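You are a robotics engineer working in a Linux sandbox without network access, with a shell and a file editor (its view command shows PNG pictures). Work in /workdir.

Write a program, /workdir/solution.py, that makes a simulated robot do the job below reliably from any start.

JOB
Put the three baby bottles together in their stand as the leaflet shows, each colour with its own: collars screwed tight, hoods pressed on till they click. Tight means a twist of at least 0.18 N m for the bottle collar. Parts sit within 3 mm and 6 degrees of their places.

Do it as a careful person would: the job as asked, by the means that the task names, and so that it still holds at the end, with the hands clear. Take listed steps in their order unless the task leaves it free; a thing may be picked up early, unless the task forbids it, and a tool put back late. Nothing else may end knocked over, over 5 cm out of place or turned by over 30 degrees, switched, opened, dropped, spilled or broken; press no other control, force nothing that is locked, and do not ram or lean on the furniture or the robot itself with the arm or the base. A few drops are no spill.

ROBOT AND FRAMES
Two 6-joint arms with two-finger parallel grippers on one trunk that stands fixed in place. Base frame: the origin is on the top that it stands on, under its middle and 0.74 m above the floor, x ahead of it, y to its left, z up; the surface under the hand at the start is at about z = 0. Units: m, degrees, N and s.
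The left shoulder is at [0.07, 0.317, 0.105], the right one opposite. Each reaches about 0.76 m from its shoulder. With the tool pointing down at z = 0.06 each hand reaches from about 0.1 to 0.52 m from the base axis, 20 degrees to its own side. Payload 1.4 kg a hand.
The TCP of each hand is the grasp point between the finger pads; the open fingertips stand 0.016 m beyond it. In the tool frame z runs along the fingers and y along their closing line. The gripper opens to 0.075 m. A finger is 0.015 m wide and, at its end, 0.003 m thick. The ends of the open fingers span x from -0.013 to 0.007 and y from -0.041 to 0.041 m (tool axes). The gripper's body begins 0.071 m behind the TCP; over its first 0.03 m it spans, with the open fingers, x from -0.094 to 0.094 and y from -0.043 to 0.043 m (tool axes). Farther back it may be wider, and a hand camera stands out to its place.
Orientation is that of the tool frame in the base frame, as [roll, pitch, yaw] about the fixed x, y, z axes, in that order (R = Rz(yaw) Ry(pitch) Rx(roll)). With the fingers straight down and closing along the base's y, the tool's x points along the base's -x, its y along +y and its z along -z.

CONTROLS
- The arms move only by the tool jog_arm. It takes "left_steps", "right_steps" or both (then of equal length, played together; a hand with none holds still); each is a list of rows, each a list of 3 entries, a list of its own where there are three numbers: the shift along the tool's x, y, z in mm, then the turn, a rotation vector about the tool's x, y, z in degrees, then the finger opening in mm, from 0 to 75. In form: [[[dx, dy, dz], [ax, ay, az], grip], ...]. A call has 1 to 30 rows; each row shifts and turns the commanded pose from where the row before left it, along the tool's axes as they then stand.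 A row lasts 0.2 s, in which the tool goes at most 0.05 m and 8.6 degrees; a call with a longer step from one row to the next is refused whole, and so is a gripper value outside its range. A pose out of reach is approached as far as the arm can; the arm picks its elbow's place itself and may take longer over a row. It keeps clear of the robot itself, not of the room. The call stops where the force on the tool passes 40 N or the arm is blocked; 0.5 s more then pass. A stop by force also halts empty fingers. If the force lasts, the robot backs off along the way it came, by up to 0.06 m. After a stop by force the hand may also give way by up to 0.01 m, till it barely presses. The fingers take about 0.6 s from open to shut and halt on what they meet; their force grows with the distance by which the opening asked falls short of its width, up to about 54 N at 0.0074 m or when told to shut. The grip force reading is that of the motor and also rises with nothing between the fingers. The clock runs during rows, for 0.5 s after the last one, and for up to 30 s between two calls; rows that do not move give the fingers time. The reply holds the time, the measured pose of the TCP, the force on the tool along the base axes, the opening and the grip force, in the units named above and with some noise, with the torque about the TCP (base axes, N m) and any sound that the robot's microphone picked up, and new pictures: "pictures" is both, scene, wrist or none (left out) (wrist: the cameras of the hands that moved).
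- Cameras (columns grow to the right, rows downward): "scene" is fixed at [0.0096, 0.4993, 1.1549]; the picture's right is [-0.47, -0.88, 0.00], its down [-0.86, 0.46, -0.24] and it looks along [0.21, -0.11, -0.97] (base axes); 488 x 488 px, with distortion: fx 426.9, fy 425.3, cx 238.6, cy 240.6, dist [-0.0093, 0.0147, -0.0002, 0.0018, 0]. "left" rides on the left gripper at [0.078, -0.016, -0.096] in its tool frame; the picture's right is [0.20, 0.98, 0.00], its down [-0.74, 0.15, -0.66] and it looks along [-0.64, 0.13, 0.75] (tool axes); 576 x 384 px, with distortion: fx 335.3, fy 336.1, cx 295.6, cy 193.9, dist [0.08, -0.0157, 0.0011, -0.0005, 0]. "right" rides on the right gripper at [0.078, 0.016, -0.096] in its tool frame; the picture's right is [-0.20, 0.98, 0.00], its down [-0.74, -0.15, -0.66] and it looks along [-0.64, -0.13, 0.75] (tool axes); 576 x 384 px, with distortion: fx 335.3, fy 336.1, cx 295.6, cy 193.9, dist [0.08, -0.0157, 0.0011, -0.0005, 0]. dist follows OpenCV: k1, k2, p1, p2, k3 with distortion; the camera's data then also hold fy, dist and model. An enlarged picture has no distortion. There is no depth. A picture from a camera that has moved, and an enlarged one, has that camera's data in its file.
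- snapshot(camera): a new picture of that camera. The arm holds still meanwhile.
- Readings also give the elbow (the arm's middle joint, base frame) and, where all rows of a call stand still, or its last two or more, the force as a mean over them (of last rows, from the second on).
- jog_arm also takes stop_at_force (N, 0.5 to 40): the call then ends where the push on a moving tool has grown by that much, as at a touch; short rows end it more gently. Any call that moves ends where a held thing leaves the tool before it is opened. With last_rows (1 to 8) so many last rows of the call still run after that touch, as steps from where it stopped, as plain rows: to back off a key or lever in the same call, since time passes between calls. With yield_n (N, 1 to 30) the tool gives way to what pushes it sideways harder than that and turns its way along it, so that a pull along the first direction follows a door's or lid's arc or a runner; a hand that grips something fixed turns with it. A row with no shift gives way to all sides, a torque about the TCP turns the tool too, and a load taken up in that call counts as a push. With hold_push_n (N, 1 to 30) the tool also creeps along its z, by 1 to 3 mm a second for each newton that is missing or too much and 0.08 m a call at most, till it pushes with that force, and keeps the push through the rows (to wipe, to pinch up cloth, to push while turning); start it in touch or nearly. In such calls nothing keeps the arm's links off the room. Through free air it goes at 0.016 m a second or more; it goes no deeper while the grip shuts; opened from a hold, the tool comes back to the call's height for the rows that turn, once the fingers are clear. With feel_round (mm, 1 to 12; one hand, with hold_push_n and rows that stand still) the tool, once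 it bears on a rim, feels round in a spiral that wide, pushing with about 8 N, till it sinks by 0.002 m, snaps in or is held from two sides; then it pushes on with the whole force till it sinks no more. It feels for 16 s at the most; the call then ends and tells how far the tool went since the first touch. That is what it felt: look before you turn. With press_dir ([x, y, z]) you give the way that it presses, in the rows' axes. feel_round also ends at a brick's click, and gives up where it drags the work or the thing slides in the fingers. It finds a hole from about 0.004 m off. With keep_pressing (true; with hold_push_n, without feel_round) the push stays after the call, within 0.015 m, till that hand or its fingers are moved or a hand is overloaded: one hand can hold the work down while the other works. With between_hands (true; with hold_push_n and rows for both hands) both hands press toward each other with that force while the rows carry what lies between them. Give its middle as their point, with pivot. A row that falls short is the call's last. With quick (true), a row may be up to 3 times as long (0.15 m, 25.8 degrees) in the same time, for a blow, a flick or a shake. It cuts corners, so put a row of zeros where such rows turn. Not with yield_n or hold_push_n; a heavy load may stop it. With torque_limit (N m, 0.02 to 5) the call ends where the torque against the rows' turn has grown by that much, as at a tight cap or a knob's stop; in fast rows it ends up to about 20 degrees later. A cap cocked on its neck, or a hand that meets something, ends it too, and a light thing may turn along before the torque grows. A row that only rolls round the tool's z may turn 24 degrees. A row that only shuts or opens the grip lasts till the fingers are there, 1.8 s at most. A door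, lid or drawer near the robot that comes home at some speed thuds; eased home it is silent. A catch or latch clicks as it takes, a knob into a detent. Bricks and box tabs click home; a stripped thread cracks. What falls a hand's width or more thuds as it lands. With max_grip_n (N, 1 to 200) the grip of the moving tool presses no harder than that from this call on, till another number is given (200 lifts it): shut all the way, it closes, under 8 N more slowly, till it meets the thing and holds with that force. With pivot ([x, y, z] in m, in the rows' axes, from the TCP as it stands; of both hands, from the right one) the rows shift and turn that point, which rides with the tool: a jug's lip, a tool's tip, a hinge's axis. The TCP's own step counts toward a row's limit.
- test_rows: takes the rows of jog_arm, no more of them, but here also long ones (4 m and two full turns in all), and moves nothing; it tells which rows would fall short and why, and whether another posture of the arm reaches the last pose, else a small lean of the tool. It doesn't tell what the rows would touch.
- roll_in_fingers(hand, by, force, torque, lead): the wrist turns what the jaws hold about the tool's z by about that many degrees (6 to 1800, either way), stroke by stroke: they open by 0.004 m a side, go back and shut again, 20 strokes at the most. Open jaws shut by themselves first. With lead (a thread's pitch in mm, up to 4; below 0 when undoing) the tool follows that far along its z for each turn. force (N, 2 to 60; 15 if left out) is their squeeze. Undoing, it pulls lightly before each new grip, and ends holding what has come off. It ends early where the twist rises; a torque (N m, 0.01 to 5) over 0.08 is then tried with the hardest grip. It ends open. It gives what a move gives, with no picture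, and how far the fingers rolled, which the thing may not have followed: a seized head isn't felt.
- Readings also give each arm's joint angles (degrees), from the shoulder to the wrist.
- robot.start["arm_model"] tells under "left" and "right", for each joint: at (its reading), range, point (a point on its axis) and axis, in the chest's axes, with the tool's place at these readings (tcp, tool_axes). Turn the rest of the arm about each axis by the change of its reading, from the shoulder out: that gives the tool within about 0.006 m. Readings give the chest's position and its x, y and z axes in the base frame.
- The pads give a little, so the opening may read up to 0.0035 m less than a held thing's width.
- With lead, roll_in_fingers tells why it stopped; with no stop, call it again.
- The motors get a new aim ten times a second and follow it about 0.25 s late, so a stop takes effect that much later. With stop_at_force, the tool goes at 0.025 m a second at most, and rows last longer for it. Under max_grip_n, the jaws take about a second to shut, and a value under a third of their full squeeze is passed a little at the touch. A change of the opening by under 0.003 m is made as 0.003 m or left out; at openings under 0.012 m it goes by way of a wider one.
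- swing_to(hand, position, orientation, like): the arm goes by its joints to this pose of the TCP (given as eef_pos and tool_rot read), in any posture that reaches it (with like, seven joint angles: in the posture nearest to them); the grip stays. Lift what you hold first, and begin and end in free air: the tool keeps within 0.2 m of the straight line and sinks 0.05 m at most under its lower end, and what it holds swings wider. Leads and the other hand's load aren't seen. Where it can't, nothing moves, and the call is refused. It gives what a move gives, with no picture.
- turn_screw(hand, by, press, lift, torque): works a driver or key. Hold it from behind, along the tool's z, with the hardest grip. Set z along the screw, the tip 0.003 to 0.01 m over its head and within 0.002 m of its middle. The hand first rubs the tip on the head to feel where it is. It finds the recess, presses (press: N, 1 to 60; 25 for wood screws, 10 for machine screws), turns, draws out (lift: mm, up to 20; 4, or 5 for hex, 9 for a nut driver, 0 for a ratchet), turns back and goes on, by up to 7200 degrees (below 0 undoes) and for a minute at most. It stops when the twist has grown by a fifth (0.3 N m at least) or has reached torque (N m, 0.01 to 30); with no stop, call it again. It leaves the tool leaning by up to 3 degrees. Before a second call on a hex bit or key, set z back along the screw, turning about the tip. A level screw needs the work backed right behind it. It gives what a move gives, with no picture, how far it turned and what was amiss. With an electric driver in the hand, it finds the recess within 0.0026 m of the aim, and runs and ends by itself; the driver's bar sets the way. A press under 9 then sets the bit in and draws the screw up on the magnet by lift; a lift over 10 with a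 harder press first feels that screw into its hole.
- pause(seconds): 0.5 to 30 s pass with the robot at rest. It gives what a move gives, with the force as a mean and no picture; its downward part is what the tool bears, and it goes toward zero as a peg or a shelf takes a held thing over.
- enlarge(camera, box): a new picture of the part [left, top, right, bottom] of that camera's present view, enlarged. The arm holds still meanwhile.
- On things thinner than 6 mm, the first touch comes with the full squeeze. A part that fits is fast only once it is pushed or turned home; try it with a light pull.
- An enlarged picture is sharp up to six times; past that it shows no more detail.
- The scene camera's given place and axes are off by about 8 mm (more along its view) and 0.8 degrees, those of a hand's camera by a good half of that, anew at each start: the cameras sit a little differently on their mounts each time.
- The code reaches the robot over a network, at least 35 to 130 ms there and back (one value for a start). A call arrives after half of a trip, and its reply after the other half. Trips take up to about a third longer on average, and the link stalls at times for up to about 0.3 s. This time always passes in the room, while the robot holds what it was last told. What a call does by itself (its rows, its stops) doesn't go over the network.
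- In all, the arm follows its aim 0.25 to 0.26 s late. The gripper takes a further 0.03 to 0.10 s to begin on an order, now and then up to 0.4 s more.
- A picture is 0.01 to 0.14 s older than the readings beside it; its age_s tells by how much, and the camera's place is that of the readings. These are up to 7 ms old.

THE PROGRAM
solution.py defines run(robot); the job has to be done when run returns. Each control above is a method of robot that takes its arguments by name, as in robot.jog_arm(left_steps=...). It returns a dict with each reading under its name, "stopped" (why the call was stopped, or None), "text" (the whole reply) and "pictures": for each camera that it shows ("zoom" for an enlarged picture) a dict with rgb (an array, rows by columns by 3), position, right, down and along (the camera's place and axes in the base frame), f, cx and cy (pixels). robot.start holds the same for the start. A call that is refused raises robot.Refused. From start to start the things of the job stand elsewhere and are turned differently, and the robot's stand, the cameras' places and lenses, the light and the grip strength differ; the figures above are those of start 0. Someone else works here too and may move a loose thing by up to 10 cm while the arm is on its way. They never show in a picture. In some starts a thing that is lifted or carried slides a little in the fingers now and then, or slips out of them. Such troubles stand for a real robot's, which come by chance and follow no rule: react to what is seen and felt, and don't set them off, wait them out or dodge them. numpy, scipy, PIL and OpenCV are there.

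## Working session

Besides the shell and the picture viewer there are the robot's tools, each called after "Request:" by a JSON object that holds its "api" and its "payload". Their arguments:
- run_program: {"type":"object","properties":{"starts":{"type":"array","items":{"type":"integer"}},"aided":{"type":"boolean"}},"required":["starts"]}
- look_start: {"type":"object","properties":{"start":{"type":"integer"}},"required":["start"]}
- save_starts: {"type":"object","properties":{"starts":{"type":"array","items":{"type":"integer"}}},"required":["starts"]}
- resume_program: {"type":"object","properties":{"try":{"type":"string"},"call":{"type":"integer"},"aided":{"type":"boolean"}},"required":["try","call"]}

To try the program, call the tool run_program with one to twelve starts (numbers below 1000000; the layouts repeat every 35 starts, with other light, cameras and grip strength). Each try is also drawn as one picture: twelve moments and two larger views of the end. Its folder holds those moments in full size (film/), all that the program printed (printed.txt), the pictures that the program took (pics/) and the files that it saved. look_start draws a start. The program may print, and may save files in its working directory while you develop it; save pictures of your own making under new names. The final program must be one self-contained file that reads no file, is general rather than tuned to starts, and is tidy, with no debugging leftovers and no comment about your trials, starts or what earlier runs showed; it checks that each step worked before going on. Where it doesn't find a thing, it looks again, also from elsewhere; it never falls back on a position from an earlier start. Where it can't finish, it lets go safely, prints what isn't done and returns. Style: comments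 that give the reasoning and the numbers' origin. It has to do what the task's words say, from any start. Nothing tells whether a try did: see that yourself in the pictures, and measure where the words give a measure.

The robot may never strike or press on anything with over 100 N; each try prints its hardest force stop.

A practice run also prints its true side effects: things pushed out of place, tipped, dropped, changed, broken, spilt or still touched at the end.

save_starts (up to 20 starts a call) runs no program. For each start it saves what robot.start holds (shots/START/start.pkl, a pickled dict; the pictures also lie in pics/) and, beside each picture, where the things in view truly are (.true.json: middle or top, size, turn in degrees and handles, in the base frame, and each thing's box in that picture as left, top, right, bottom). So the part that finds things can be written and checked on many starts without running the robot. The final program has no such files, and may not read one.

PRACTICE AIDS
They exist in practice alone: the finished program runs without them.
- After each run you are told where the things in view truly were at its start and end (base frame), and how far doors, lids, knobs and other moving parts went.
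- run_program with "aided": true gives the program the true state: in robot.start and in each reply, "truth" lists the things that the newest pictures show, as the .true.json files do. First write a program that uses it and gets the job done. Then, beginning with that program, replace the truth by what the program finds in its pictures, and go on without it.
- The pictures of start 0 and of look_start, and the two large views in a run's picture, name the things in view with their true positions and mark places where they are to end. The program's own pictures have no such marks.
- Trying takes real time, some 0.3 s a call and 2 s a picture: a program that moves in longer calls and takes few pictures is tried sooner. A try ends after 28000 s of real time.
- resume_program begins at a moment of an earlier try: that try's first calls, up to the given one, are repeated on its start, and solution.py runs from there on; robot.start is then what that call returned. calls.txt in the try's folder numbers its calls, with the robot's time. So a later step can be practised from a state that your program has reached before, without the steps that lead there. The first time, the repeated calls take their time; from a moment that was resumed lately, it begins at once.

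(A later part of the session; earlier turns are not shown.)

```bash
cd /workdir; cat src/30_world.py
```

```text
# ------------------------------------------------------------------------------ what is where

CELL = .003
SURE = 1.2                                          # credit that no single picture can give


class World:
    """One Kalman filter over both arms' faults and all things' places and axes. Each sighting thus
    both finds a thing and calibrates the arm, and the newest one counts most where the hand now is."""

    def __init__(self, arms):
        self.arms, self.things = arms, []
        self.covariance = block_diag(fault_covariance(), fault_covariance())
        self.looked_from = {arm: arm.motors for arm in arms}
        self.last_seen = {}                         # where each sort of part last went missing
        self.leaflet = 1, 0, 0                      # x of its foot, least and most y; once they are known
        self.dropped = set()                        # the sorts that may lie any way up

    def rows(self, member):
        size = len(FAULT_SPREAD)
        if member in self.arms:
            return size * self.arms.index(member) + np.arange(size)
        return 2 * size + 6 * self.things.index(member) + np.arange(6)

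    def add(self, thing, shift, tilt):
        self.things.append(thing)
        self.covariance = block_diag(self.covariance, thing.spread(shift, tilt))

    def remove(self, thing):
        for axis in (0, 1):
            self.covariance = np.delete(self.covariance, self.rows(thing), axis)
        self.things.remove(thing)

    def lose(self, thing):
        if thing.rested or thing.holder:
            place = thing.holder.pose()[0] if thing.holder else thing.place
            self.last_seen.setdefault((thing.colour, thing.kind), []).append(place)
        self.remove(thing)

    def renew(self, thing, pose, shift, tilt, holder=None):
        """Start a thing afresh at the pose of another."""
        self.remove(thing)
        thing.place, thing.axis, thing.dent, thing.holder = pose.place, pose.axis, pose.dent, holder
        self.add(thing, shift, tilt)

    def shake(self, things, shift, tilt=0.):
        """These things may have been moved a little, all as one."""
        rows = np.concatenate([self.rows(thing) for thing in things])
        self.covariance[np.ix_(rows, rows)] += np.tile(things[0].spread(shift, tilt), (len(things),) * 2)

    def joined(self, rates):
        whole = np.zeros((len(next(iter(rates.values()))), len(self.covariance)))
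        for member, rate in rates.items():
            whole[:, self.rows(member)] = rate
        return whole

    def learn(self, rates, misfit, noise, limit=np.inf):
        """Take in a measurement that misses its forecast by `misfit` and changes with the members at
        these rates. One that is off by many times the spread counts less; beyond `limit`, not at all."""
        rates = self.joined(rates)
        shared = self.covariance @ rates.T
        spread = rates @ shared + noise
        surprise = misfit @ np.linalg.solve(spread, misfit)
        if surprise > limit:
            return False
        gain = np.linalg.solve(spread * max(1, surprise / (6 + 2 * len(misfit))), shared.T).T
        self.covariance = self.covariance - gain @ shared.T
        self.covariance = (self.covariance + self.covariance.T) / 2
        change = gain @ misfit
        for arm in self.arms:
            arm.faults = arm.faults + change[self.rows(arm)]
        for thing in self.things:
            thing.nudge(change[self.rows(thing)])
        return True

    def learn_mount(self, views):
        """Where the fingers show tells how the camera sits on the hand."""
        arm, misfit, mount = views[0].arm, mount_misfit(views), slice(MOUNT_SHIFT.start, MOUNT_TURN.stop)
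        spread, x = FAULT_SPREAD[mount], np.zeros(6)

        def residuals(x):
            return np.r_[misfit(np.r_[np.zeros(mount.start), x * spread, 0, 0, 0]) / 2, x]

        def rates(x):
            return np.array([residuals(x + e) - residuals(x - e) for e in .02 * np.eye(6)]).T / .04

        for softness in (10, 3, .7):
            best = least_squares(residuals, x, rates, loss="cauchy", f_scale=softness)
            x = best.x
        arm.faults[mount], rows = x * spread, self.rows(arm)[mount]
        information = best.jac.T @ best.jac + np.eye(6)
        self.covariance[np.ix_(rows, rows)] = np.linalg.inv(information) * np.outer(spread, spread)

    def rest(self, thing):
        """A loose thing touches the table or a board; a ring stands level on its plate."""
        thing.rested = True
        if thing.kind == "ring":
            misfit = np.r_[BOARD, 0, 0] - thing.state()[2:5]
            self.learn({thing: np.eye(6)[2:5]}, misfit, np.diag([.0003, .002, .002]) ** 2, 60)
            return
        r, h, z = thing.lowest()
        rate = np.r_[UP, -r * unit(thing.axis[:2]), h]
        self.learn({thing: rate[None]}, np.array([BOARD / 2 - z]), np.array([[.004 ** 2]]), 16)

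    def tie(self, thing, base, height, shift, tilt):
        """The thing sits on the other's axis at this height, within a shift and a tilt."""
        rate = np.eye(6) + height * np.eye(6, k=3)
        self.learn({thing: np.eye(6), base: -rate}, rate @ base.state() - thing.state(),
                   np.diag(np.r_[shift, tilt, tilt, 1] ** 2))

    def forecast(self, view, thing):
        """The thing in the camera's frame, and how that changes with the arm's faults and its own state."""
        arm, small = view.arm, 1e-5
        faults = arm.faults + np.r_[[0 * arm.faults], small * np.eye(len(arm.faults))]
        p, R = arm.camera(faults) if thing.holder else view.pose(faults)
        states = np.c_[apply(R.swapaxes(1, 2), thing.place - p), thing.axis @ R]
        return thing.within(p[0], R[0]), {arm: (states[1:] - states[0]).T / small, thing: block_diag(R[0].T, R[0].T)}

    def take_in(self, view, thing, sighting, limit):
        guess, rates = self.forecast(view, thing)
        return self.learn(rates, sighting.thing.state() - guess.state(), sighting.covariance, limit)

    def in_view(self, view):
        """The things in front of the camera, each in the camera's frame."""
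        pose, camera = view.pose(), view.arm.camera()
        seen = {t: t.within(*camera if t.holder else pose) for t in self.things if t.holder in (None, view.arm)}
        return {t: s for t, s in seen.items() if .03 < s.middle()[2] and norm(s.middle()) < .6
                and (abs(s.middle()[:2]) - .03 < s.middle()[2] * view.centre / view.f).all()}

    def drift(self, view):
        """What was learnt of the wander fades over some 30 degrees of the joints' way."""
        arm, rows = view.arm, self.rows(view.arm)[WANDER]
        kept = np.exp(-norm(view.motors - self.looked_from[arm]) / rad(30) - .01)
        self.looked_from[arm], arm.faults[WANDER] = view.motors, kept * arm.faults[WANDER]
        self.covariance[rows] *= kept
        self.covariance[:, rows] *= kept
        self.covariance[rows, rows] += (1 - kept ** 2) * FAULT_SPREAD[WANDER] ** 2

    def two_faced(self, thing):
        """Whether it may be the other way round. The band of a lying bottle is the same both ways, and so
        nearly is the outline of a fallen collar or hood; only printed lines and inner edges tell."""
        fallen = thing.kind in ("collar", "hood") and (thing.colour, thing.kind) in self.dropped
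        return not (thing.holder or thing.seated) and (fallen or thing.kind == "bottle" and thing.axis[2] < .5)

    def in_stand(self, thing):
        """Whether it stands upright on a stack's axis."""
        return not thing.holder and thing.axis[2] > .95 and any(
            t.seated and norm((t.place - thing.place)[:2]) < .01 for t in self.things)

    def track(self, view, thing):
        """Follow a known thing into a view: its score, 0 if it is missing, None if it is hidden."""
        guess, rates = self.forecast(view, thing)
        rates = self.joined(rates)
        others = [seen for t, seen in self.in_view(view).items() if t is not thing]
        faint = thing.kind == "teat" or bool(thing.holder)          # a held part lies in the hand's shadow
        sighting = fit(view, guess, rates @ self.covariance @ rates.T, others, faint)
        if not sighting or sighting.share < .25:
            return None
        taken = sighting.score >= GOOD and self.take_in(view, thing, sighting, 60)
        if not taken and sighting.score > .8 and sighting.share > .5 and not (thing.seated or thing.holder):
            self.shake([thing], .01, rad(10))       # plain to see but a little way off: it has rolled or been nudged
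            taken = self.take_in(view, thing, sighting, 60)
        if not taken:
            # From above, a bottle's band and its ring run together and match by as little as a quarter.
            merged = thing.kind in ("ring", "bottle") and .25 < sighting.score < GOOD and self.in_stand(thing)
            if merged or sighting.share < (.6 if sighting.score > .15 else .4):
                return None
            thing.credit -= SURE * sighting.share * ramp(-norm(guess.middle()), -.6, -.35)
            return 0
        # Seen from near by, true parts match by 0.8 or more, and other things by 0.67 at the most.
        thing.best = max(thing.best, sighting.score * min(sighting.share + .2, 1))
        proven = thing.best > .72 or thing.credit > SURE or thing.seated
        thing.credit = min(thing.credit + sighting.score * sighting.share, 1.9 * SURE if proven else SURE)
        if self.two_faced(thing):
            twin = fit(view, sighting.thing.reversed(), sighting.covariance * 1e-6, others)
            thing.sense += (sighting.score - twin.score) * sighting.share if twin else 0
            if thing.sense < 0:
                thing.sense *= -1
                self.renew(thing, thing.reversed(), .003, rad(4))
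        return sighting.score

    def follow(self, stacks, views):
        """Slide and turn the stand, with all that is in it, to where the views show the most of its colours."""
        parts, middle = sum(stacks, []), np.mean([stack[0].place for stack in stacks], 0)
        ticks, turns, merit = np.arange(-.08, .081, .004), about(2, rad(np.arange(-24, 25, 3))), 0
        middles = middle + np.stack(np.meshgrid(ticks, ticks, [0]), -1).reshape(-1, 3)
        for part in (part for part in parts if part.colour in COLOURS):
            r, h = np.array(OUTLINE[part.kind]).T / 1000            # two circles just inside its skin
            points = np.concatenate([part.at(height) + (r.max() - .002) * np.array(tilted(90, 10))
                                     for height in (h.min() + .003, h.max() - .003)])
            moved = (middles[:, None, None] + (points - middle) @ turns.swapaxes(1, 2)).reshape(-1, len(points), 3)
            for view in views:
                p, R = view.pose()
                like = blur(view.likeness[part.colour], 2) * ~view.fingers
                merit += sample(like, view.pixel((moved - p) @ R)).sum(1)
        i, j = divmod(merit.argmax(), len(turns))
        for part in parts:
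            part.place, part.credit = middles[i] + turns[j] @ (part.place - middle), 1.9 * SURE
        for stack in stacks:
            self.shake(stack, np.array([.003, .003, 0]))

    def missing(self):
        """The sorts of part of which not all are known for sure."""
        sure = [(t.colour, t.kind) for t in self.things if t.credit > SURE or t.seated or t.holder]
        return {(colour, kind) for colour in KINDS for kind in KINDS[colour]
                if sure.count((colour, kind)) < (3 if kind in ("vent", "teat") else 1)}

    def study(self, view, covered=()):
        """Bring everything up to date from a view; returns what `track` said of each thing."""
        self.drift(view)
        # The plainest things come first, so that the faint ones are sought in a narrow place.
        order = sorted(self.in_view(view), key=lambda t: (not t.holder, t.kind in ("bottle", "teat"), -t.credit))
        shown = {thing: self.track(view, thing) for thing in order if thing not in covered}
        # A thing lying about that fits poorly may be of another kind, or tilted: it is sought anew.
        poor = [t for t, score in shown.items() if score is not None and not (t.seated or t.holder)
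                and score < .8 and t.best < .9 and not (score and self.in_stand(t))]
        wanted = self.missing() | {(t.colour, kind) for t in poor for kind in KINDS[t.colour]}
        known = [seen for t, seen in self.in_view(view).items()
                 if t not in poor and shown.get(t) != 0 or t.seated or t.holder]
        for sighting in discover(view, known, wanted, self.dropped):
            thing = sighting.thing.carried(*view.pose())
            rivals = [t for t in self.things if not t.holder and t.colour == thing.colour
                      and norm(t.middle() - thing.middle()) < .028]
            if all(not t.seated and (shown.get(t) == 0 or sighting.score > max(shown.get(t) or 0, t.best - .05) + .06)
                   for t in rivals):
                for rival in rivals:
                    self.remove(rival)
                self.add(thing, .1, 1)
                self.take_in(view, thing, sighting, np.inf)
                thing.credit = thing.best = sighting.score * sighting.share
        self.weed()
        return shown

    def weed(self):
        """Forget what was missed too often, what has turned out to be in the very place of a surer
        thing, and the leaflet's drawings: those seem to lie in or behind it."""
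        foot, y_low, y_high = self.leaflet
        for thing in [t for t in self.things if not (t.seated or t.holder)]:
            x, y, z = thing.middle()
            double = any(t is not thing and not t.holder and t.colour == thing.colour
                         and (t.seated or t.credit >= thing.credit) and norm(t.middle() - thing.middle()) < .012
                         for t in self.things)
            if double or x > foot + .17 or x - z * np.tan(rad(30)) > foot + .004 and y_low + .015 < y < y_high - .015:
                self.remove(thing)
            elif thing.credit < .1:
                self.lose(thing)
            elif thing.credit > SURE and not thing.rested:
                self.rest(thing)


class Table:
    """What the pictures show of the top itself, averaged over all views on a grid of 3 mm: where it
    is bare wood, how deep its tint is, and where it is black at the height of the pegs' holes."""

    def __init__(self):
        self.cells = np.stack(np.meshgrid(np.arange(0, .7, CELL), np.arange(-.9, .92, CELL), indexing="ij"), -1)
        self.sums, self.counts = np.zeros((2, 3) + self.cells.shape[:2], np.float32)

    def add(self, view):
        p, R = view.pose()
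        grey = view.image.mean(2)
        wood = (abs(view.cold) < .07) & (abs(view.deep) < .2)
        around = cv2.medianBlur(grey.astype(np.uint8), 25)
        hole = ramp(1 - grey / (around + 5.), .45, .65) * (blur(wood, 6) < .5)
        for layer, (z, image) in enumerate(((0, wood), (0, np.clip(view.deep, -.25, .1)), (PEG_TOP, hole))):
            points = (self.cells - p[:2]) @ R[:2] + (z - p[2]) * R[2]
            pixels = view.pixel(points)
            usable = sample(np.float32(~view.fingers), pixels) * (norm(points, axis=-1) < .5)
            self.sums[layer] += usable * sample(np.float32(image), pixels)
            self.counts[layer] += usable

    def mean(self, layer):
        return self.sums[layer] / (self.counts[layer] + .5)

    def spots(self, radius):
        """Places 3 cm apart with bare wood all round."""
        clearing = CELL * cv2.distanceTransform(np.uint8(self.mean(0) > .5), cv2.DIST_L2, 0)
        return self.cells[::10, ::10][clearing[::10, ::10] > radius]

    def leaflet(self, middle):
        """The leaflet's foot, 0.42 m long and roughly behind the stand, is a step from the wood's tint
        to the paper's. Returns its x and its least and most y, with room for its being askew."""
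        x, y = np.moveaxis(self.cells, -1, 0)
        deep = blur(self.mean(1), 1)
        step = np.clip(np.roll(deep, 4, 0) - np.roll(deep, -4, 0), 0, .15)
        best = np.argmax(cv2.blur(step, (round(.42 / CELL), 3)) * (x > .42) * (x < .62) * (abs(y - middle) < .11))
        return x.flat[best] - .008, y.flat[best] - .222, y.flat[best] + .222

    def pegs(self, things, leaflet):
        """The row of three black spots that is not made of collars, print or the robot's screws."""
        black = np.minimum(blur(self.mean(2), 1), .3)
        x, y = np.moveaxis(self.cells, -1, 0)
        black[(x < .12) | (x > leaflet[0] - .03) & (y > leaflet[1]) & (y < leaflet[2]) | (y < leaflet[1])] = 0
        for thing in things:
            if thing.kind == "collar":
                black[norm(self.cells - thing.place[:2], axis=-1) < .045] = 0
        rows = []
        for step in PEG_PITCH * about(2, rad(np.arange(0, 180, 1.5)))[:, :2, 0]:
            shift = np.round(step / CELL).astype(int)
            total = black + np.roll(black, shift, (0, 1)) + np.roll(black, -shift, (0, 1))
            rows.append((total.max(), self.cells.reshape(-1, 2)[total.argmax()] + np.outer([-1, 0, 1], step)))
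        return max(rows, key=lambda row: row[0])[1]
```

```bash
cd /workdir; sed -n 1,345p src/60_job.py
```

```text
# ------------------------------------------------------------------------------ the job

# The leaflet's order. A stack is a ring and what stands in it.
PARTS = ("bottle", "vent", "teat", "collar", "hood")
PITCH, TIGHT = .003, .0975                          # the thread's pitch, and the tight collar's foot over the bottle's
BULB, PINCH = .0122, .0095                          # a teat's bulb, and the opening asked to hold it with some 10 N
ATTEMPTS = 16                                       # for each part in one round; a change of grip counts as one


def next_sort(stack):
    """The colour and kind of the part that an unfinished stack takes next."""
    kind = PARTS[len(stack) - 1]
    return {"vent": "blue", "teat": "beige"}.get(kind, stack[0].colour), kind


def base_of(stack, kind):
    return stack[0] if kind == "bottle" else stack[:2][-1]


def seat_of(stack, kind):
    """Where the foot of a part belongs. The parts of a stack are tied in the filter, so the top
    one, which was seen last, tells as well as any."""
    return np.r_[stack[-1].place[:2], base_of(stack, kind).place[2] + HANDLING[kind].seat]


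class Planner(Scout):
    """Chooses arms and grips."""

    def seating(self, arm, grip, stack):
        """The ease of putting a part in its seat with this grip, and the tool's axes for it."""
        how, lean = HANDLING[grip.kind], lean_of(grip)
        if not how.leans[0] - 10 < lean < how.leans[1] + 10 or height_of(grip) < how.lowest:
            return 0, None
        score, R = ease(arm, self.room(arm, stack), grip, (seat_of(stack, grip.kind) + how.drop * UP)[None],
                        UP[None], how.clear - how.drop)
        outside = max(how.leans[0] - lean, lean - how.leans[1], 0)
        liking = 1 - abs(abs(lean) - how.best) / 200 - .2 * (lean < 0) - outside / 25
        return score.max() * liking, R[0, score.argmax()]

    def relays(self, part, stack):
        """Poses on bare wood in which the part could be put down to be gripped anew, and how
        easily it would get to its seat from each."""
        long = part.kind in ("bottle", "vent")
        spots = np.array([np.r_[spot, 0] for spot in self.table.spots(.06 if long else .04)]).reshape(-1, 3)
        others = np.array([t.middle() for t in self.world.things if t is not part and not t.holder])
        reach = norm(spots[:, None] - list(BASE.values()), axis=-1).min(1)
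        alone = norm(spots[:, None, :2] - others[:, :2], axis=-1).min(1) > .1
        spots = spots[(reach > .17) & (reach < .5) & (spots[:, 0] > .14) & (spots[:, 0] < self.leaflet[0] - .08)
                      & (spots[:, 1] > self.wall + .2) & alone]
        if not len(spots):
            raise Trouble("no free place on the table")
        chosen = [spots[norm(spots - stack[0].place, axis=1).argmin()]]
        while len(chosen) < min(len(spots), 12):    # spread out, but near the stand for choice
            apart = norm(spots[:, None] - chosen, axis=-1).min(1)
            chosen.append(spots[np.argmax(apart / (.15 + norm(spots - stack[0].place, axis=1)) ** 2)])
        # On its side a part may roll. Let go at a tilt, it rights itself: this keeps within three
        # quarters of the angle at which its middle would be over its foot's edge. A vent can't
        # stand, and let go with its tube a little raised it drops onto its side.
        axes = tilted(LYING.get(part.kind, 90), 16)
        if part.kind == "vent":
            axes, ends = axes + tilted(105, 16), np.arange(32) % 16
        else:
            for tilt in range(0, {"bottle": 15, "hood": 45}.get(part.kind, 60), 15):
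                axes += tilted(tilt, 12 if tilt else 1)
            ends = np.minimum(np.arange(len(axes)), 16)                 # the pose in which each comes to rest
        poses = [Thing(part.kind, part.colour, 0 * UP, axis) for axis in axes]
        places = np.array(chosen)[:, None] - [pose.middle() * [1, 1, 0] + pose.lowest()[2] * UP for pose in poses]
        axes = np.broadcast_to(axes, places.shape)
        resting = [x[:, :ends.max() + 1].reshape(-1, 3) for x in (places, axes)]
        # From a pose that leads nowhere it is at least within easy reach for another change of grip.
        onward = .14 - .1 * norm(resting[0] - [.3, stack[0].place[1], 0], axis=1) + .02 * resting[1][:, 2]
        for arm in self.arms:
            for grip in (grip_on(part, lean) for lean in range(-65, 66, 10)):
                final = self.seating(arm, grip, stack)[0]
                if final > FEASIBLE:
                    score = ease(arm, self.room(arm, [part]), grip, *resting, LIFT)[0].max(1)
                    onward = np.maximum(onward, np.minimum(score, final))
        onward = onward.reshape(len(chosen), -1)[:, ends]
        onward *= np.interp(axes[..., 2], *(([-.25, 0], [.4, 1]) if long else ([0, .7, .97, 1], [.3, .5, .7, 1])))
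        return places.reshape(-1, 3), axes.reshape(-1, 3), onward.ravel()

    def relay(self, arm, grip, part, relays):
        """The best of these poses for a grip: its worth, place, axis and the tool's axes."""
        places, axes, onward = relays
        score, R = ease(arm, self.room(arm, [part]), grip, places, axes, LIFT)
        worth = np.minimum(score, onward[:, None] + .1 * score * onward[:, None]) * (score > FEASIBLE)
        i, j = np.unravel_index(worth.argmax(), worth.shape)
        return worth[i, j], places[i], axes[i], R[i, j]

    def choose_grip(self, part, stack, spare=SPARE):
        """The arm, grip, tool's axes and spare opening that take the part to its seat, or else to a
        relay; None if none do."""
        picks = []
        for arm in self.arms:
            room = self.room(arm, [part])
            for rank, height in enumerate(HANDLING[part.kind].heights):
                for grip in filter(fits_hand, (grip_on(part, lean, height) for lean in range(-145, 146, 5))):
                    opening = width_of(grip) + spare
                    score, R = ease(arm, room, grip, part.place[None], part.axis[None], LIFT, opening)
                    if score.max() > FEASIBLE:
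                        picks.append((score.max() * .8 ** rank, arm, grip, R[0, score.argmax()]))
        picks.sort(key=lambda pick: -pick[0])

        def both(first, second):
            return (min(first, second) + .1 * (first + second)) * (second > 0)

        finals = [self.seating(arm, grip, stack)[0] for _, arm, grip, _ in picks]
        worths = [both(pick[0], final * (final > FEASIBLE + .05)) for pick, final in zip(picks, finals)]
        if picks and max(worths) < .5:
            relays, tried = self.relays(part, stack), set()
            for i, (score, arm, grip, _) in enumerate(picks):
                sort = arm, round(lean_of(grip) / 15), round(height_of(grip), 2)
                if sort not in tried and (len(tried) < 16 or max(worths) <= 0):
                    tried.add(sort)
                    worths[i] = max(worths[i], .6 * both(score, self.relay(arm, grip, part, relays)[0]))
        if max(worths, default=0) > 0:
            return *picks[np.argmax(worths)][1:], spare
        return self.choose_grip(part, stack, SNUG) if spare > SNUG else None

    def choose_push(self, part, dragging=False):
        """The arm, the tool's axes, and the start and end of a push with the shut fingertips that
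        takes a part a few centimetres toward more room and easier reach. Pushes are drawn at random.
        With no room behind the part, the fingertips come down on it or into it and drag it."""
        n = 6000
        way, heading, roll = about(2, CHANCE.uniform(0, 2 * np.pi, (3, n)))
        way, R = way[..., 0], heading @ about(1, np.pi - CHANCE.uniform(0, rad(65), n)) @ roll
        height = part.highest() - .009 if dragging else max(part.lowest()[2], 0) + .012
        middle = np.r_[part.middle()[:2], height] - R @ TIPS
        starts = middle - CHANCE.uniform(.025, .08, (n, 1)) * way * (not dragging)
        ends = middle + (.05 if dragging else .02) * way
        own = part_balls(part)
        tracks = own[:, :3] + np.array([0, .015, .03, .045])[:, None, None, None] * way[:, None]
        choices = []
        for arm in self.arms:
            room, rest = self.room(arm, [part] * dragging), self.room(arm, [part])
            balls, gaps = hand_balls(arm.side, 0), rest.gap(tracks, own[:, 3])
            q = inverse(arm.foot(), np.array([starts + LIFT * upward(R), starts, ends]), R)
            usable = (arm.leeway(q).min(0) > .08) & (abs(R[:, 2, 1]) < .6) & (gaps.min(0) > min(gaps[0, 0], 0) - .002)
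            for i in np.nonzero(usable & ~arm.bars(q).any(0))[0][:400]:
                free = min(*room.gap_at(arm.foot(), q[:2, i], balls), *rest.gap_at(arm.foot(), q[2:, i], balls))
                if free > .004:
                    # The hands reach best about 0.33 m from their feet.
                    far = abs(norm(tracks[-1, i, 0] - list(BASE.values()), axis=1).min() - .33)
                    choices.append((gaps[-1, i] + min(free, .01) - .6 * far - .2 * norm(ends[i] - starts[i]),
                                    arm, R[i], starts[i], ends[i]))
        if choices:
            return max(choices, key=lambda choice: choice[0])[1:]
        if dragging:
            raise Trouble(f"no grip on the {part}, and no way to push it")
        return self.choose_push(part, True)

    def choose_stroke(self, stack):
        """The arm and grip with the widest free swing round the collar: also the azimuths of its
        start and end, and one between them at which the hand can come down."""
        collar, choices = stack[-1], []
        places = stack[1].place + np.outer([HANDLING["collar"].seat, TIGHT], UP)
        for arm in self.arms:
            room = self.room(arm, stack)
            for lean in range(10, 45, 5):
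                grip = grip_on(collar, lean)
                free = ease(arm, room, grip, places, np.array([UP, UP]), 0, OPEN)[0].min(0) > .35
                way_in = ease(arm, room, grip, places[:1], UP[None], LIFT, OPEN)[0][0]
                for i in np.nonzero(free & (way_in > FEASIBLE))[0]:
                    ahead, back = (min(np.cumprod(np.roll(free, -i)[:0:-1][::way]).sum(), 8) for way in (-1, 1))
                    choices.append((ahead + back + 4 * way_in[i] - lean / 10 + 2 * (arm is self.busy),
                                    arm, grip, AZIMUTHS[i] + rad(10) * np.array([ahead, 0, -back])))
        if not choices:
            raise Trouble(f"no room to turn the {collar}")
        return max(choices, key=lambda choice: choice[0])[1:]


class Job(Planner):
    def __init__(self, robot):
        super().__init__(robot)
        self.fast = set()                           # names of the tight collars and of the hoods that have clicked
        self.attempts = Counter()                   # by colour and stage
        self.serving = None                         # the colour that is being worked on

    # -------------------------------------------------------------------------- picking and placing

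    def hover(self, arm, p, R, rise, extra=.02):
        """Go to `rise` above a pose, or somewhat higher if the arm reaches."""
        q = inverse(arm.foot(), p + np.linspace(rise, rise + extra, 5)[:, None] * upward(R), R)
        good = (arm.leeway(q) > .05) & (self.room(arm).gap_at(arm.foot(), np.nan_to_num(q), arm.balls()) > .005)
        if arm.leeway(q[:1]) < 0:
            raise Trouble(f"the {arm.side} arm does not reach")
        arm.goal = q[0]
        self.go(arm, q[np.nonzero(good)[0].max(initial=0)])

    def lift(self, arm, rise):
        """Rise by as much of this as the arm can."""
        p, R = arm.pose()
        lifts = np.arange(.005, rise + .001, .005)
        reached = np.cumprod(arm.leeway(inverse(arm.foot(), p + lifts[:, None] * upward(R), R)) > .015).sum()
        if reached:
            arm.expect(arm.slide(p + lifts[reached - 1] * upward(R), R))
            arm.rebase()

    def lower(self, arm, p, R, step, force):
        """Go down to a pose, or to a touch; returns how far short that is. The joints' friction can
        feel like a touch, but only once."""
        for _ in range(2):
            through = arm.slide(p, R, step, stop_at_force=force)
            short = (arm.pose()[0] - p)[2]
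            if short < (.004 if through else .002):
                break
            arm.expect(through or "row's line" in arm.halt)
        return short

    def holds(self, arm, grip):
        # The pads give by up to 3.5 mm. Empty jaws go to the opening asked and rest there with no force.
        return -.006 < arm.opening - width_of(grip) < .004 and arm.reading("gripper_force") > 2

    def pick(self, part, arm, grip, R, spare):
        arm.grip, ground = width_of(grip) + spare, 0

        def pose():
            p, R_now = tool_for(grip, part.place, part.axis, R)
            # Of slanting jaws the lower one has to touch first: the upper one would roll the part out.
            p = p + .006 * R_now[2, 1] * R_now[:, 1]
            dig = max(part.lowest()[2] + .001 + lowest_finger(R_now, arm.grip), ground) - p[2]
            # The fingertips reach 9 mm beyond the middle of the pads: any higher, they would miss the axis.
            if dig > .0095:
                raise Trouble(f"the fingers do not get down round the {part}")
            return p + max(dig, 0) * upward(R_now), R_now

        def check(may_be_dark):
            for _ in range(3):
                before = part.middle()
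                if self.look(arm).get(part) == 0 and not may_be_dark or part not in self.world.things:
                    arm.goal = None
                    raise Trouble(f"the {part} is no longer where it was")
                if norm(part.middle() - before) < .005:
                    break

        self.hover(arm, *pose(), LIFT)
        check(False)
        p, R = pose()                               # the close look may have moved it toward something
        way = inverse(arm.foot(), p + np.linspace(0, LIFT, 4)[:, None] * upward(R), R)
        if self.room(arm, [part]).gap_at(arm.foot(), way, arm.balls()).min() < -.001:
            raise Trouble(f"no room for the hand round the {part}")
        arm.settle(p + (LIFT - .01) * upward(R), R, .002, 2)
        self.lower(arm, p, R, .012, 12)
        touched = bool(arm.halt)                    # the table or a board, whose friction would keep the jaws open
        check(True)                                 # it now lies in the hand's shadow
        ground = (arm.pose()[0][2] + .001) * touched
        arm.settle(*pose(), .0012, 2)
        arm.set_grip(PINCH * (part.kind == "teat"), HANDLING[part.kind].force)
        if not self.holds(arm, grip):
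            raise Trouble(f"the grip on the {part} failed at {1000 * arm.opening:.0f} mm")
        # The jaws have centred it and turned it square to themselves. A teat's bulb gives, and all of it with it.
        held, height = part.within(*arm.pose()), height_of(grip)
        axis = unit(held.axis * [1, 0, 1])
        dent = np.array([0, np.sqrt(np.clip(1 - arm.opening / BULB, .01, .3)), 0]) * (part.kind == "teat")
        arm.gripped = Thing(part.kind, part.colour, held.at(height) * [1, 0, 1] - height * axis, axis, dent)
        arm.load = part
        self.fast.discard(str(part))
        self.world.renew(part, arm.gripped, .002, rad(4), arm)
        if part.colour in COLOURS:                  # there is only one of it
            for twin in self.best(part.colour, part.kind):
                if twin is not part:
                    self.world.remove(twin)
        self.lift(arm, LIFT + .02)
        self.watch(arm)

    def watch(self, arm, stack=()):
        """Look at the held part, which may have slid in the fingers, and at the stack below it. All
        pictures show the part alike and share their errors, so each starts from the grip as taken."""
        part = arm.load
        for shift, tilt in ((.0015, 4), (.006, 12)):
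            if not self.holds(arm, arm.gripped):
                raise Trouble(f"the {part} has slipped")
            self.world.renew(part, arm.gripped, np.array([shift, .0007, shift]), rad(tilt), arm)
            shown = self.look(arm)
            if shown.get(part) != 0:
                break
        if tilt > 4 and (shown.get(part) or 0) > .7:
            arm.gripped = copy(part)
        if stack and shown.get(part) == 0:
            raise Trouble(f"the {part} does not lie in the fingers as it did")
        standing = [score for thing, score in shown.items() if thing.seated]
        if stack and 0 in standing and not any(standing):           # all of the stand that should show is missing
            stack[-1].credit = -SURE
        if stack and stack[-1].credit < 0 and not shown.get(stack[-1]):
            raise Trouble(f"the {stack[-1]} is no longer where it was")

    def release(self, arm, place, axis):
        """The held part is expected to come to rest like this."""
        part, arm.load = arm.load, None
        self.world.renew(part, Thing(part.kind, part.colour, place, axis), .003, rad(6))
        part.credit, part.best, part.sense = 1.9 * SURE, 0, .15

    def let_go(self, arm, place, axis, rise):
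        self.release(arm, place, axis)
        arm.set_grip(width_of(arm.gripped) + SPARE)
        self.lift(arm, rise)

    def set_down(self, arm, stack):
        part = arm.load
        worth, place, axis, R = self.relay(arm, part, part, self.relays(part, stack))
        if worth <= 0:
            raise Trouble(f"no place to put the {part} down")
        self.hover(arm, *tool_for(part, place, axis, R), LIFT)
        self.watch(arm)
        p, R = tool_for(part, place, axis, R)
        p[2] = max(p[2], lowest_finger(R, arm.opening + SPARE) + .002)
        arm.settle(p + .012 * UP, R, .0015, 3)
        self.lower(arm, p - .0015 * UP, R, .004, 6)
        down = part.carried(*arm.pose())
        if axis[2] < .9:
            self.world.dropped.add((part.colour, part.kind))
        if axis[2] > .5:
            down.place[2], down.axis = down.lowest()[2], UP
        self.let_go(arm, down.place, down.axis, LIFT + .02)
        self.look(arm)

    def nudge(self, part):
        arm, R, start, end = self.choose_push(part)
        arm.set_grip(0, 10)
        self.hover(arm, start, R, LIFT)
        short = self.lower(arm, start, R, .006, 6)
        if short < .014:                            # if they have come down on the part, they keep some weight on it
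            arm.slide(end + max(short - .004, 0) * UP, R, .006, stop_at_force=10)
        self.world.dropped.add((part.colour, part.kind))
        self.world.lose(part)
        self.lift(arm, LIFT + .02)

    def put(self, arm, stack, R):
        """Lower the held part into its seat, steering by pictures that show both."""
        part, how = arm.load, HANDLING[arm.load.kind]

        def pose(rise):
            return tool_for(part, seat_of(stack, part.kind) + rise * UP, UP, R)

        def line_up(rise, within):
            for _ in range(4):
                self.watch(arm, stack)
                if self.on_top(stack) and self.on_top(stack).credit > SURE:
                    raise Trouble(f"there is a {part} in that place already")
                held = part.carried(*arm.pose())
                off = held.place - seat_of(stack, part.kind) - rise * UP
                if norm(off[:2]) < within and abs(off[2]) < .003 and angle_between(held.axis, UP) < rad(2):
                    break
```

```bash
cd /workdir; sed -n 345,700p src/60_job.py
```

```text
                    break
                arm.settle(*pose(rise), .8 * within, 3)

        self.hover(arm, *pose(0), how.clear)
        line_up(how.clear, .0025)
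        for _ in range(3):
            arm.settle(*pose(how.entry + .004), .0015, 2)
            line_up(how.entry + .004, .001 if part.kind in ("collar", "hood", "teat") else .0014)
            short = self.lower(arm, *pose(how.drop), .004, 8) + min(how.drop, 0)
            if short < .004:
                return self.let_go(arm, seat_of(stack, part.kind), UP, max(how.clear, LIFT) + .015)
            self.world.shake(stack[1:] or stack, np.array([.001, .001, 0]) * (len(stack) > 1))
            self.lift(arm, how.entry + .006 - short)
        raise Trouble(f"the {part} does not go in")

    def on_top(self, stack):
        """The part that a stack takes next, if one lies loose in or about its seat."""
        if len(stack) > len(PARTS):
            return None
        colour, kind = next_sort(stack)
        middle = seat_of(stack, kind) + MIDDLE[kind] * UP
        return next((t for t in self.best(colour, kind) if not t.holder and norm(t.middle() - middle) < .035), None)

    def sitting(self, stack):
        """The part on top, if it proves to be upright on the stack's axis at the height of its seat."""
        kind = next_sort(stack)[1]
        # A hood rests a little high till it is pressed.
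        height, sunk = HANDLING[kind].seat + .002 * (kind == "hood"), .004 if kind == "hood" else .003
        if len(stack) > 1:
            self.world.shake(stack[1:], np.array([.0008, .0008, 0]))
        for attempt in range(4):
            part = self.on_top(stack)               # a better fit may have replaced it in the last look
            if not part:
                break
            score = (self.inspect(part) if attempt or not self.busy else self.look(self.busy)).get(part)
            if part not in self.world.things:
                continue
            if score == 0 and attempt:
                self.world.shake([part], .003, rad(8))
            elif score:
                off = part.middle() - base_of(stack, kind).at(height + MIDDLE[kind])
                # The task allows 3 mm and 6 degrees; a single look has to show it well within that.
                misfit = max(norm(off[:2]) / .003, abs(off[2]) / sunk, angle_between(part.axis, UP) / rad(6))
                if misfit < (.65 if attempt == 0 else 1):
                    return part
                if attempt > 1:
                    break
        return None

    def accept(self, stack):
        """Count the part on top to the stack if it sits there; True if it does."""
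        part = self.on_top(stack) and self.sitting(stack)
        if part:
            self.world.tie(part, base_of(stack, part.kind), HANDLING[part.kind].seat,
                           [.001, .001, .003 if part.kind in ("collar", "hood") else .0004], rad(.7))
            part.seated = True
            stack.append(part)
            print(f"{part} placed")
        return bool(part)

    def suppose(self, stack):
        """A vent or teat that was lost sight of may be in its seat, where it is hard to make out from
        scratch. So one is imagined there, and kept if the pictures prove it."""
        colour, kind = next_sort(stack)
        part = Thing(kind, colour, seat_of(stack, kind), UP)
        part.credit = .5
        self.world.add(part, .002, rad(3))
        with suppress(Trouble):
            for _ in range(3):
                if part in self.world.things and part.credit <= SURE:
                    self.inspect(part)
        if part in self.world.things and part.credit <= SURE:
            self.world.remove(part)

    def add_part(self, stack):
        """Take the stack's next part one stage on: to its seat, or to where it can be gripped better."""
        colour, kind = next_sort(stack)
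        attempts = self.attempts[stack[0].colour, len(stack)]
        carried_over = self.busy and self.busy.load
        if not carried_over:
            if attempts and colour not in COLOURS and (colour, kind) in self.world.missing() and not self.on_top(stack):
                self.suppose(stack)
            if self.accept(stack):
                return
            part = self.on_top(stack) or self.find(colour, kind, attempts)
            if any(part is self.on_top(other) for other in self.stacks.values() if other is not stack):
                return                              # vents and teats are alike, but that one has its bottle
            choice = self.choose_grip(part, stack)
            if not choice:                          # perched in its seat, or wedged against something
                return self.push_down(part, stack, [7]) if part is self.on_top(stack) else self.nudge(part)
            self.pick(part, *choice)
        arm, part = self.busy, self.busy.load
        score, R = self.seating(arm, part, stack)
        # After trouble with a part in the hand, a new grip is tried every other time.
        if score < FEASIBLE or carried_over and attempts % 2 == 0:
            return self.set_down(arm, stack)
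        arm.heard = ""
        self.put(arm, stack, R)
        if kind == "hood" and "snap" in arm.heard:
            self.fast.add(str(part))
        if not self.accept(stack):
            self.world.dropped.add((colour, kind))
            raise Trouble(f"the {part} does not sit in its place")

    # -------------------------------------------------------------------------- screwing and pressing

    def screw(self, stack):
        """Turn the collar on in strokes. The bottle spins freely in its ring and is held only by the
        friction under its foot, about 0.02 N m for each newton of push: so the push is the clutch."""
        bottle, collar = stack[1], stack[-1]
        arm, grip, (start, way_in, end) = self.choose_stroke(stack)

        def poses(a, b):
            R = about(2, np.linspace(a, b, int(abs(b - a) / rad(7)) + 2)[1:]) @ swing(grip.axis, UP)
            return collar.place - R @ grip.place, R

        def pose(a):
            return [x[-1] for x in poses(a, a)]

        def swing_round(a, b):
            arm.expect(arm.play(arm.motors_for(inverse(arm.foot(), *poses(a, b))), rest=1))

        arm.grip = OPEN
        self.hover(arm, *pose(way_in), LIFT, .01)
        self.look(arm)
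        arm.expect(arm.slide(*pose(way_in), .012))
        azimuth, turned, since_down, stops = way_in, 0, 0, 0
        while True:
            swing_round(azimuth, start)
            azimuth = start
            self.world.shake([collar], np.array([0, 0, .001]))
            self.world.shake(stack[1:], np.array([.0005, .0005, 0]))
            self.look(arm)
            # The collar comes down by 7 mm in all. One that jams high up is cocked on its thread.
            high = collar.place[2] - bottle.place[2] - TIGHT
            down = high < .0025
            since_down *= down
            if down and stops >= 2 or since_down > rad(900) or turned > rad(2200) or stops >= 5:
                break
            arm.settle(*pose(start), .0012, 2)
            arm.set_grip(0, 32)
            if not self.holds(arm, grip):
                raise Trouble(f"the grip on the {collar} failed")
            p, R = poses(start, end)
            p[:, 2] = arm.pose()[0][2] - np.linspace(0, PITCH * (start - end) / (2 * np.pi), len(p))
            q = np.array([arm.posture(), *inverse(arm.foot(), p, R)])
            pushing = arm.motors_for(q) + arm.yielding(q, PADS, 18 if since_down < rad(450) else 25)
            arm.play([(arm.aim + pushing[0]) / 2, pushing[0]], rest=1)
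            through = arm.play(pushing[1:], rest=1, torque_limit=.25)
            stroke = max(-turn_of(arm.pose()[1] @ pose(start)[1].T)[2], 0)
            azimuth, turned, since_down = start - stroke, turned + stroke, since_down + stroke
            stops = stops + 1 if "torque" in arm.halt else 0
            if through:
                arm.play([arm.motors_for(q[-1])], rest=0)
            arm.set_grip(OPEN)
        swing_round(azimuth, way_in)
        self.lift(arm, LIFT + .015)
        if not (down and stops >= 2):
            raise Trouble(f"the {collar} does not get tight")
        self.fast.add(str(collar))
        print(f"{collar} tight")

    def push_down(self, part, stack, forces):
        """Press on a part's top with shut fingertips, so that no hard grip has to carry the push.
        The forces are tried in turn till it clicks."""
        top, choices = BULK[part.kind][-1][2] / 1000, []
        for arm in self.arms:
            room = self.room(arm, [*stack, part])
            for lean in range(15, 50, 5):
                grip = grip_on(part, lean, top, TIPS)
                score, R = ease(arm, room, grip, (part.at(top) - top * UP)[None], UP[None], .015, 0)
                choices.append((score.max() - lean / 200 + .2 * (arm is self.busy), arm, R[0, score.argmax()]))
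        _, arm, R = max(choices, key=lambda choice: choice[0])
        self.hover(arm, part.at(top) - R @ TIPS, R, .015, .01)
        self.look(arm)
        arm.set_grip(0, 10)
        p = part.at(top) - R @ TIPS
        arm.settle(p + .004 * UP, R, .001, 3)
        arm.heard = ""
        arm.slide(p - .001 * UP, R, .004)
        for force in forces:
            q = inverse(arm.foot(), np.r_[p[:2], arm.pose()[0][2]], R)
            through = arm.play([arm.motors_for(q) + arm.yielding(q, TIPS, force)], rest=3)
            if "snap" in arm.heard or not through:
                break
        arm.play([arm.motors_for(q)], rest=0)
        if "snap" in arm.heard:
            self.fast.add(str(part))
        self.lift(arm, .025)
        arm.set_grip(OPEN)
        if part in self.world.things:
            self.world.shake([part], np.array([.0005, .0005, .002]), 0 if part.seated else rad(6))

    def press(self, stack):
        hood = stack[-1]
        self.push_down(hood, stack, (7, 13, 19, 25, 30, 34))        # push fits take 5 to about 25 N
        if str(hood) not in self.fast:
            raise Trouble(f"the {hood} did not click")
        print(f"{hood} clicked")

    # -------------------------------------------------------------------------- the whole

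    def recover(self, trouble):
        """After any trouble: note a lost part, open an empty hand and get it out of the thick."""
        print(f"trouble: {trouble}")
        for arm in self.arms:
            arm.shunned += [] if arm.goal is None else [arm.goal]
            arm.goal = None
        arm = self.busy
        if not arm:
            return
        # The same grip would be stopped again. Seats can't be moved, so the way to them is not barred.
        if arm.halt and not arm.load:
            arm.barred.append(arm.posture())
        arm.play([arm.motors])
        if arm.load and not self.holds(arm, arm.gripped):
            part = arm.load
            self.world.dropped.add((part.colour, part.kind))
            seat = seat_of(self.stacks[self.serving], part.kind)
            if norm((part.carried(*arm.pose()).place - seat)[:2]) < .015:
                self.release(arm, seat, UP)         # it may have fallen into its place
            else:
                self.world.lose(part)
                arm.load = None
        if not arm.load and arm.grip <= PINCH:
            arm.set_grip(min(arm.opening + SPARE, OPEN))
        if self.room(arm).gap_at(arm.foot(), arm.posture()[None], arm.balls()) < .02:
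            self.back_out(arm)

    def back_out(self, arm):
        """Rise out of the thick. If the robot's guard or a joint's end bars the straight way up, rise
        in small steps that lean at random, and come no nearer to anything."""
        goal = arm.pose()[0][2] + LIFT - .01
        with suppress(Trouble):
            self.lift(arm, LIFT)
        for _ in range(12):
            (p, R), room = arm.pose(), self.room(arm)
            if p[2] > goal:
                return
            places = p + CHANCE.normal([0, 0, .012], [.005, .005, .003], (100, 3))
            q = inverse(arm.foot(), places, turn(CHANCE.normal(0, rad(4), (100, 3))) @ R)
            q = np.array([arm.posture(), *q[arm.leeway(q) > .015]])
            gaps = room.gap_at(arm.foot(), q, arm.balls())
            steps = q[1:][gaps[1:] > min(gaps[0], .01) - .001]
            if not len(steps):
                return
            with suppress(Trouble):
                arm.follow(steps[:1])

    def review(self, stack):
        """The stack's top was missed in several pictures. The whole stand may have been moved, so it is
        sought anew. If that part still does not show, it has to be fitted again."""
        stacks, top = list(self.stacks.values()), stack[-1]
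        self.world.follow(stacks, [self.near(ring).snapshot().developed() for ring, *_ in stacks])
        scores = [self.inspect(other[-1]).get(top) for other in stacks]
        if not any(scores) and top.kind not in ("ring", "collar") and str(top) not in self.fast:
            stack.pop().seated = False

    def stage(self, stack):
        """From 1 for the bare ring to 6; a half less while the collar or the hood is loose."""
        return len(stack) - .5 * (stack[-1].kind in ("collar", "hood") and str(stack[-1]) not in self.fast)

    def open_steps(self):
        """The stage, the attempts so far and the colour of each stack that can still be worked on."""
        stages = {colour: self.stage(stack) for colour, stack in self.stacks.items()}
        return [(stage, self.attempts[colour, stage], colour) for colour, stage in stages.items()
                if stage < 6 and self.attempts[colour, stage] < ATTEMPTS]

    def assemble(self):
        """Do each of the leaflet's steps for all three bottles before the next. Only a part that
        has used up its attempts is passed over."""
        self.attempts.clear()
        for arm in self.arms:
            arm.barred.clear()
        while True:
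            holding = self.busy and self.busy.load
            try:
                for stack in self.stacks.values():
                    if stack[-1].credit < 0 and not holding:
                        self.review(stack)
            except Trouble as trouble:
                self.recover(trouble)
            steps = self.open_steps()
            if holding:                             # the part in the hand comes first
                steps = [step for step in steps if step[2] == self.serving]
                if not steps:
                    self.empty_hand()
                    continue
            if not steps:
                return
            stage, _, self.serving = min(steps)
            try:
                {4.5: self.screw, 5.5: self.press}.get(stage, self.add_part)(self.stacks[self.serving])
            except Trouble as trouble:
                self.recover(trouble)
            self.attempts[self.serving, stage] += 1
            for arm in self.arms:
                arm.goal = None

    def empty_hand(self):
        """Put down a part that can't be fitted; as a last resort, on whatever is below it."""
        arm = self.busy
        for _ in range(3):
            try:
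                if arm.load:
                    self.set_down(arm, self.stacks[self.serving])
            except Trouble as trouble:
                self.recover(trouble)
        if arm.load:
            p, R = arm.pose()
            with suppress(Trouble):
                self.lower(arm, p - arm.load.carried(p, R).lowest()[2] * UP, R, .01, 6)
            down = arm.load.carried(*arm.pose())
            with suppress(Trouble):
                self.let_go(arm, down.place, down.axis, LIFT)

    def report(self):
        for colour in COLOURS:
            stage = self.stage(self.stacks[colour]) if self.stacks else 1
            step = {4.5: "tightening the collar", 5.5: "pressing the hood on"}.get(stage)
            print(f"{colour} bottle done" if stage == 6 else
                  f"not done: the {colour} bottle, from {step or 'fitting the ' + PARTS[int(stage) - 1]} on")


def run(robot):
    job = Job(robot)
    try:
        job.survey()
        for _ in range(2):                          # what was in the way in one round may be gone in the next
            job.assemble()
    except Trouble as trouble:
        job.recover(trouble)
    with suppress(Trouble):
        job.park()
    job.report()
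```

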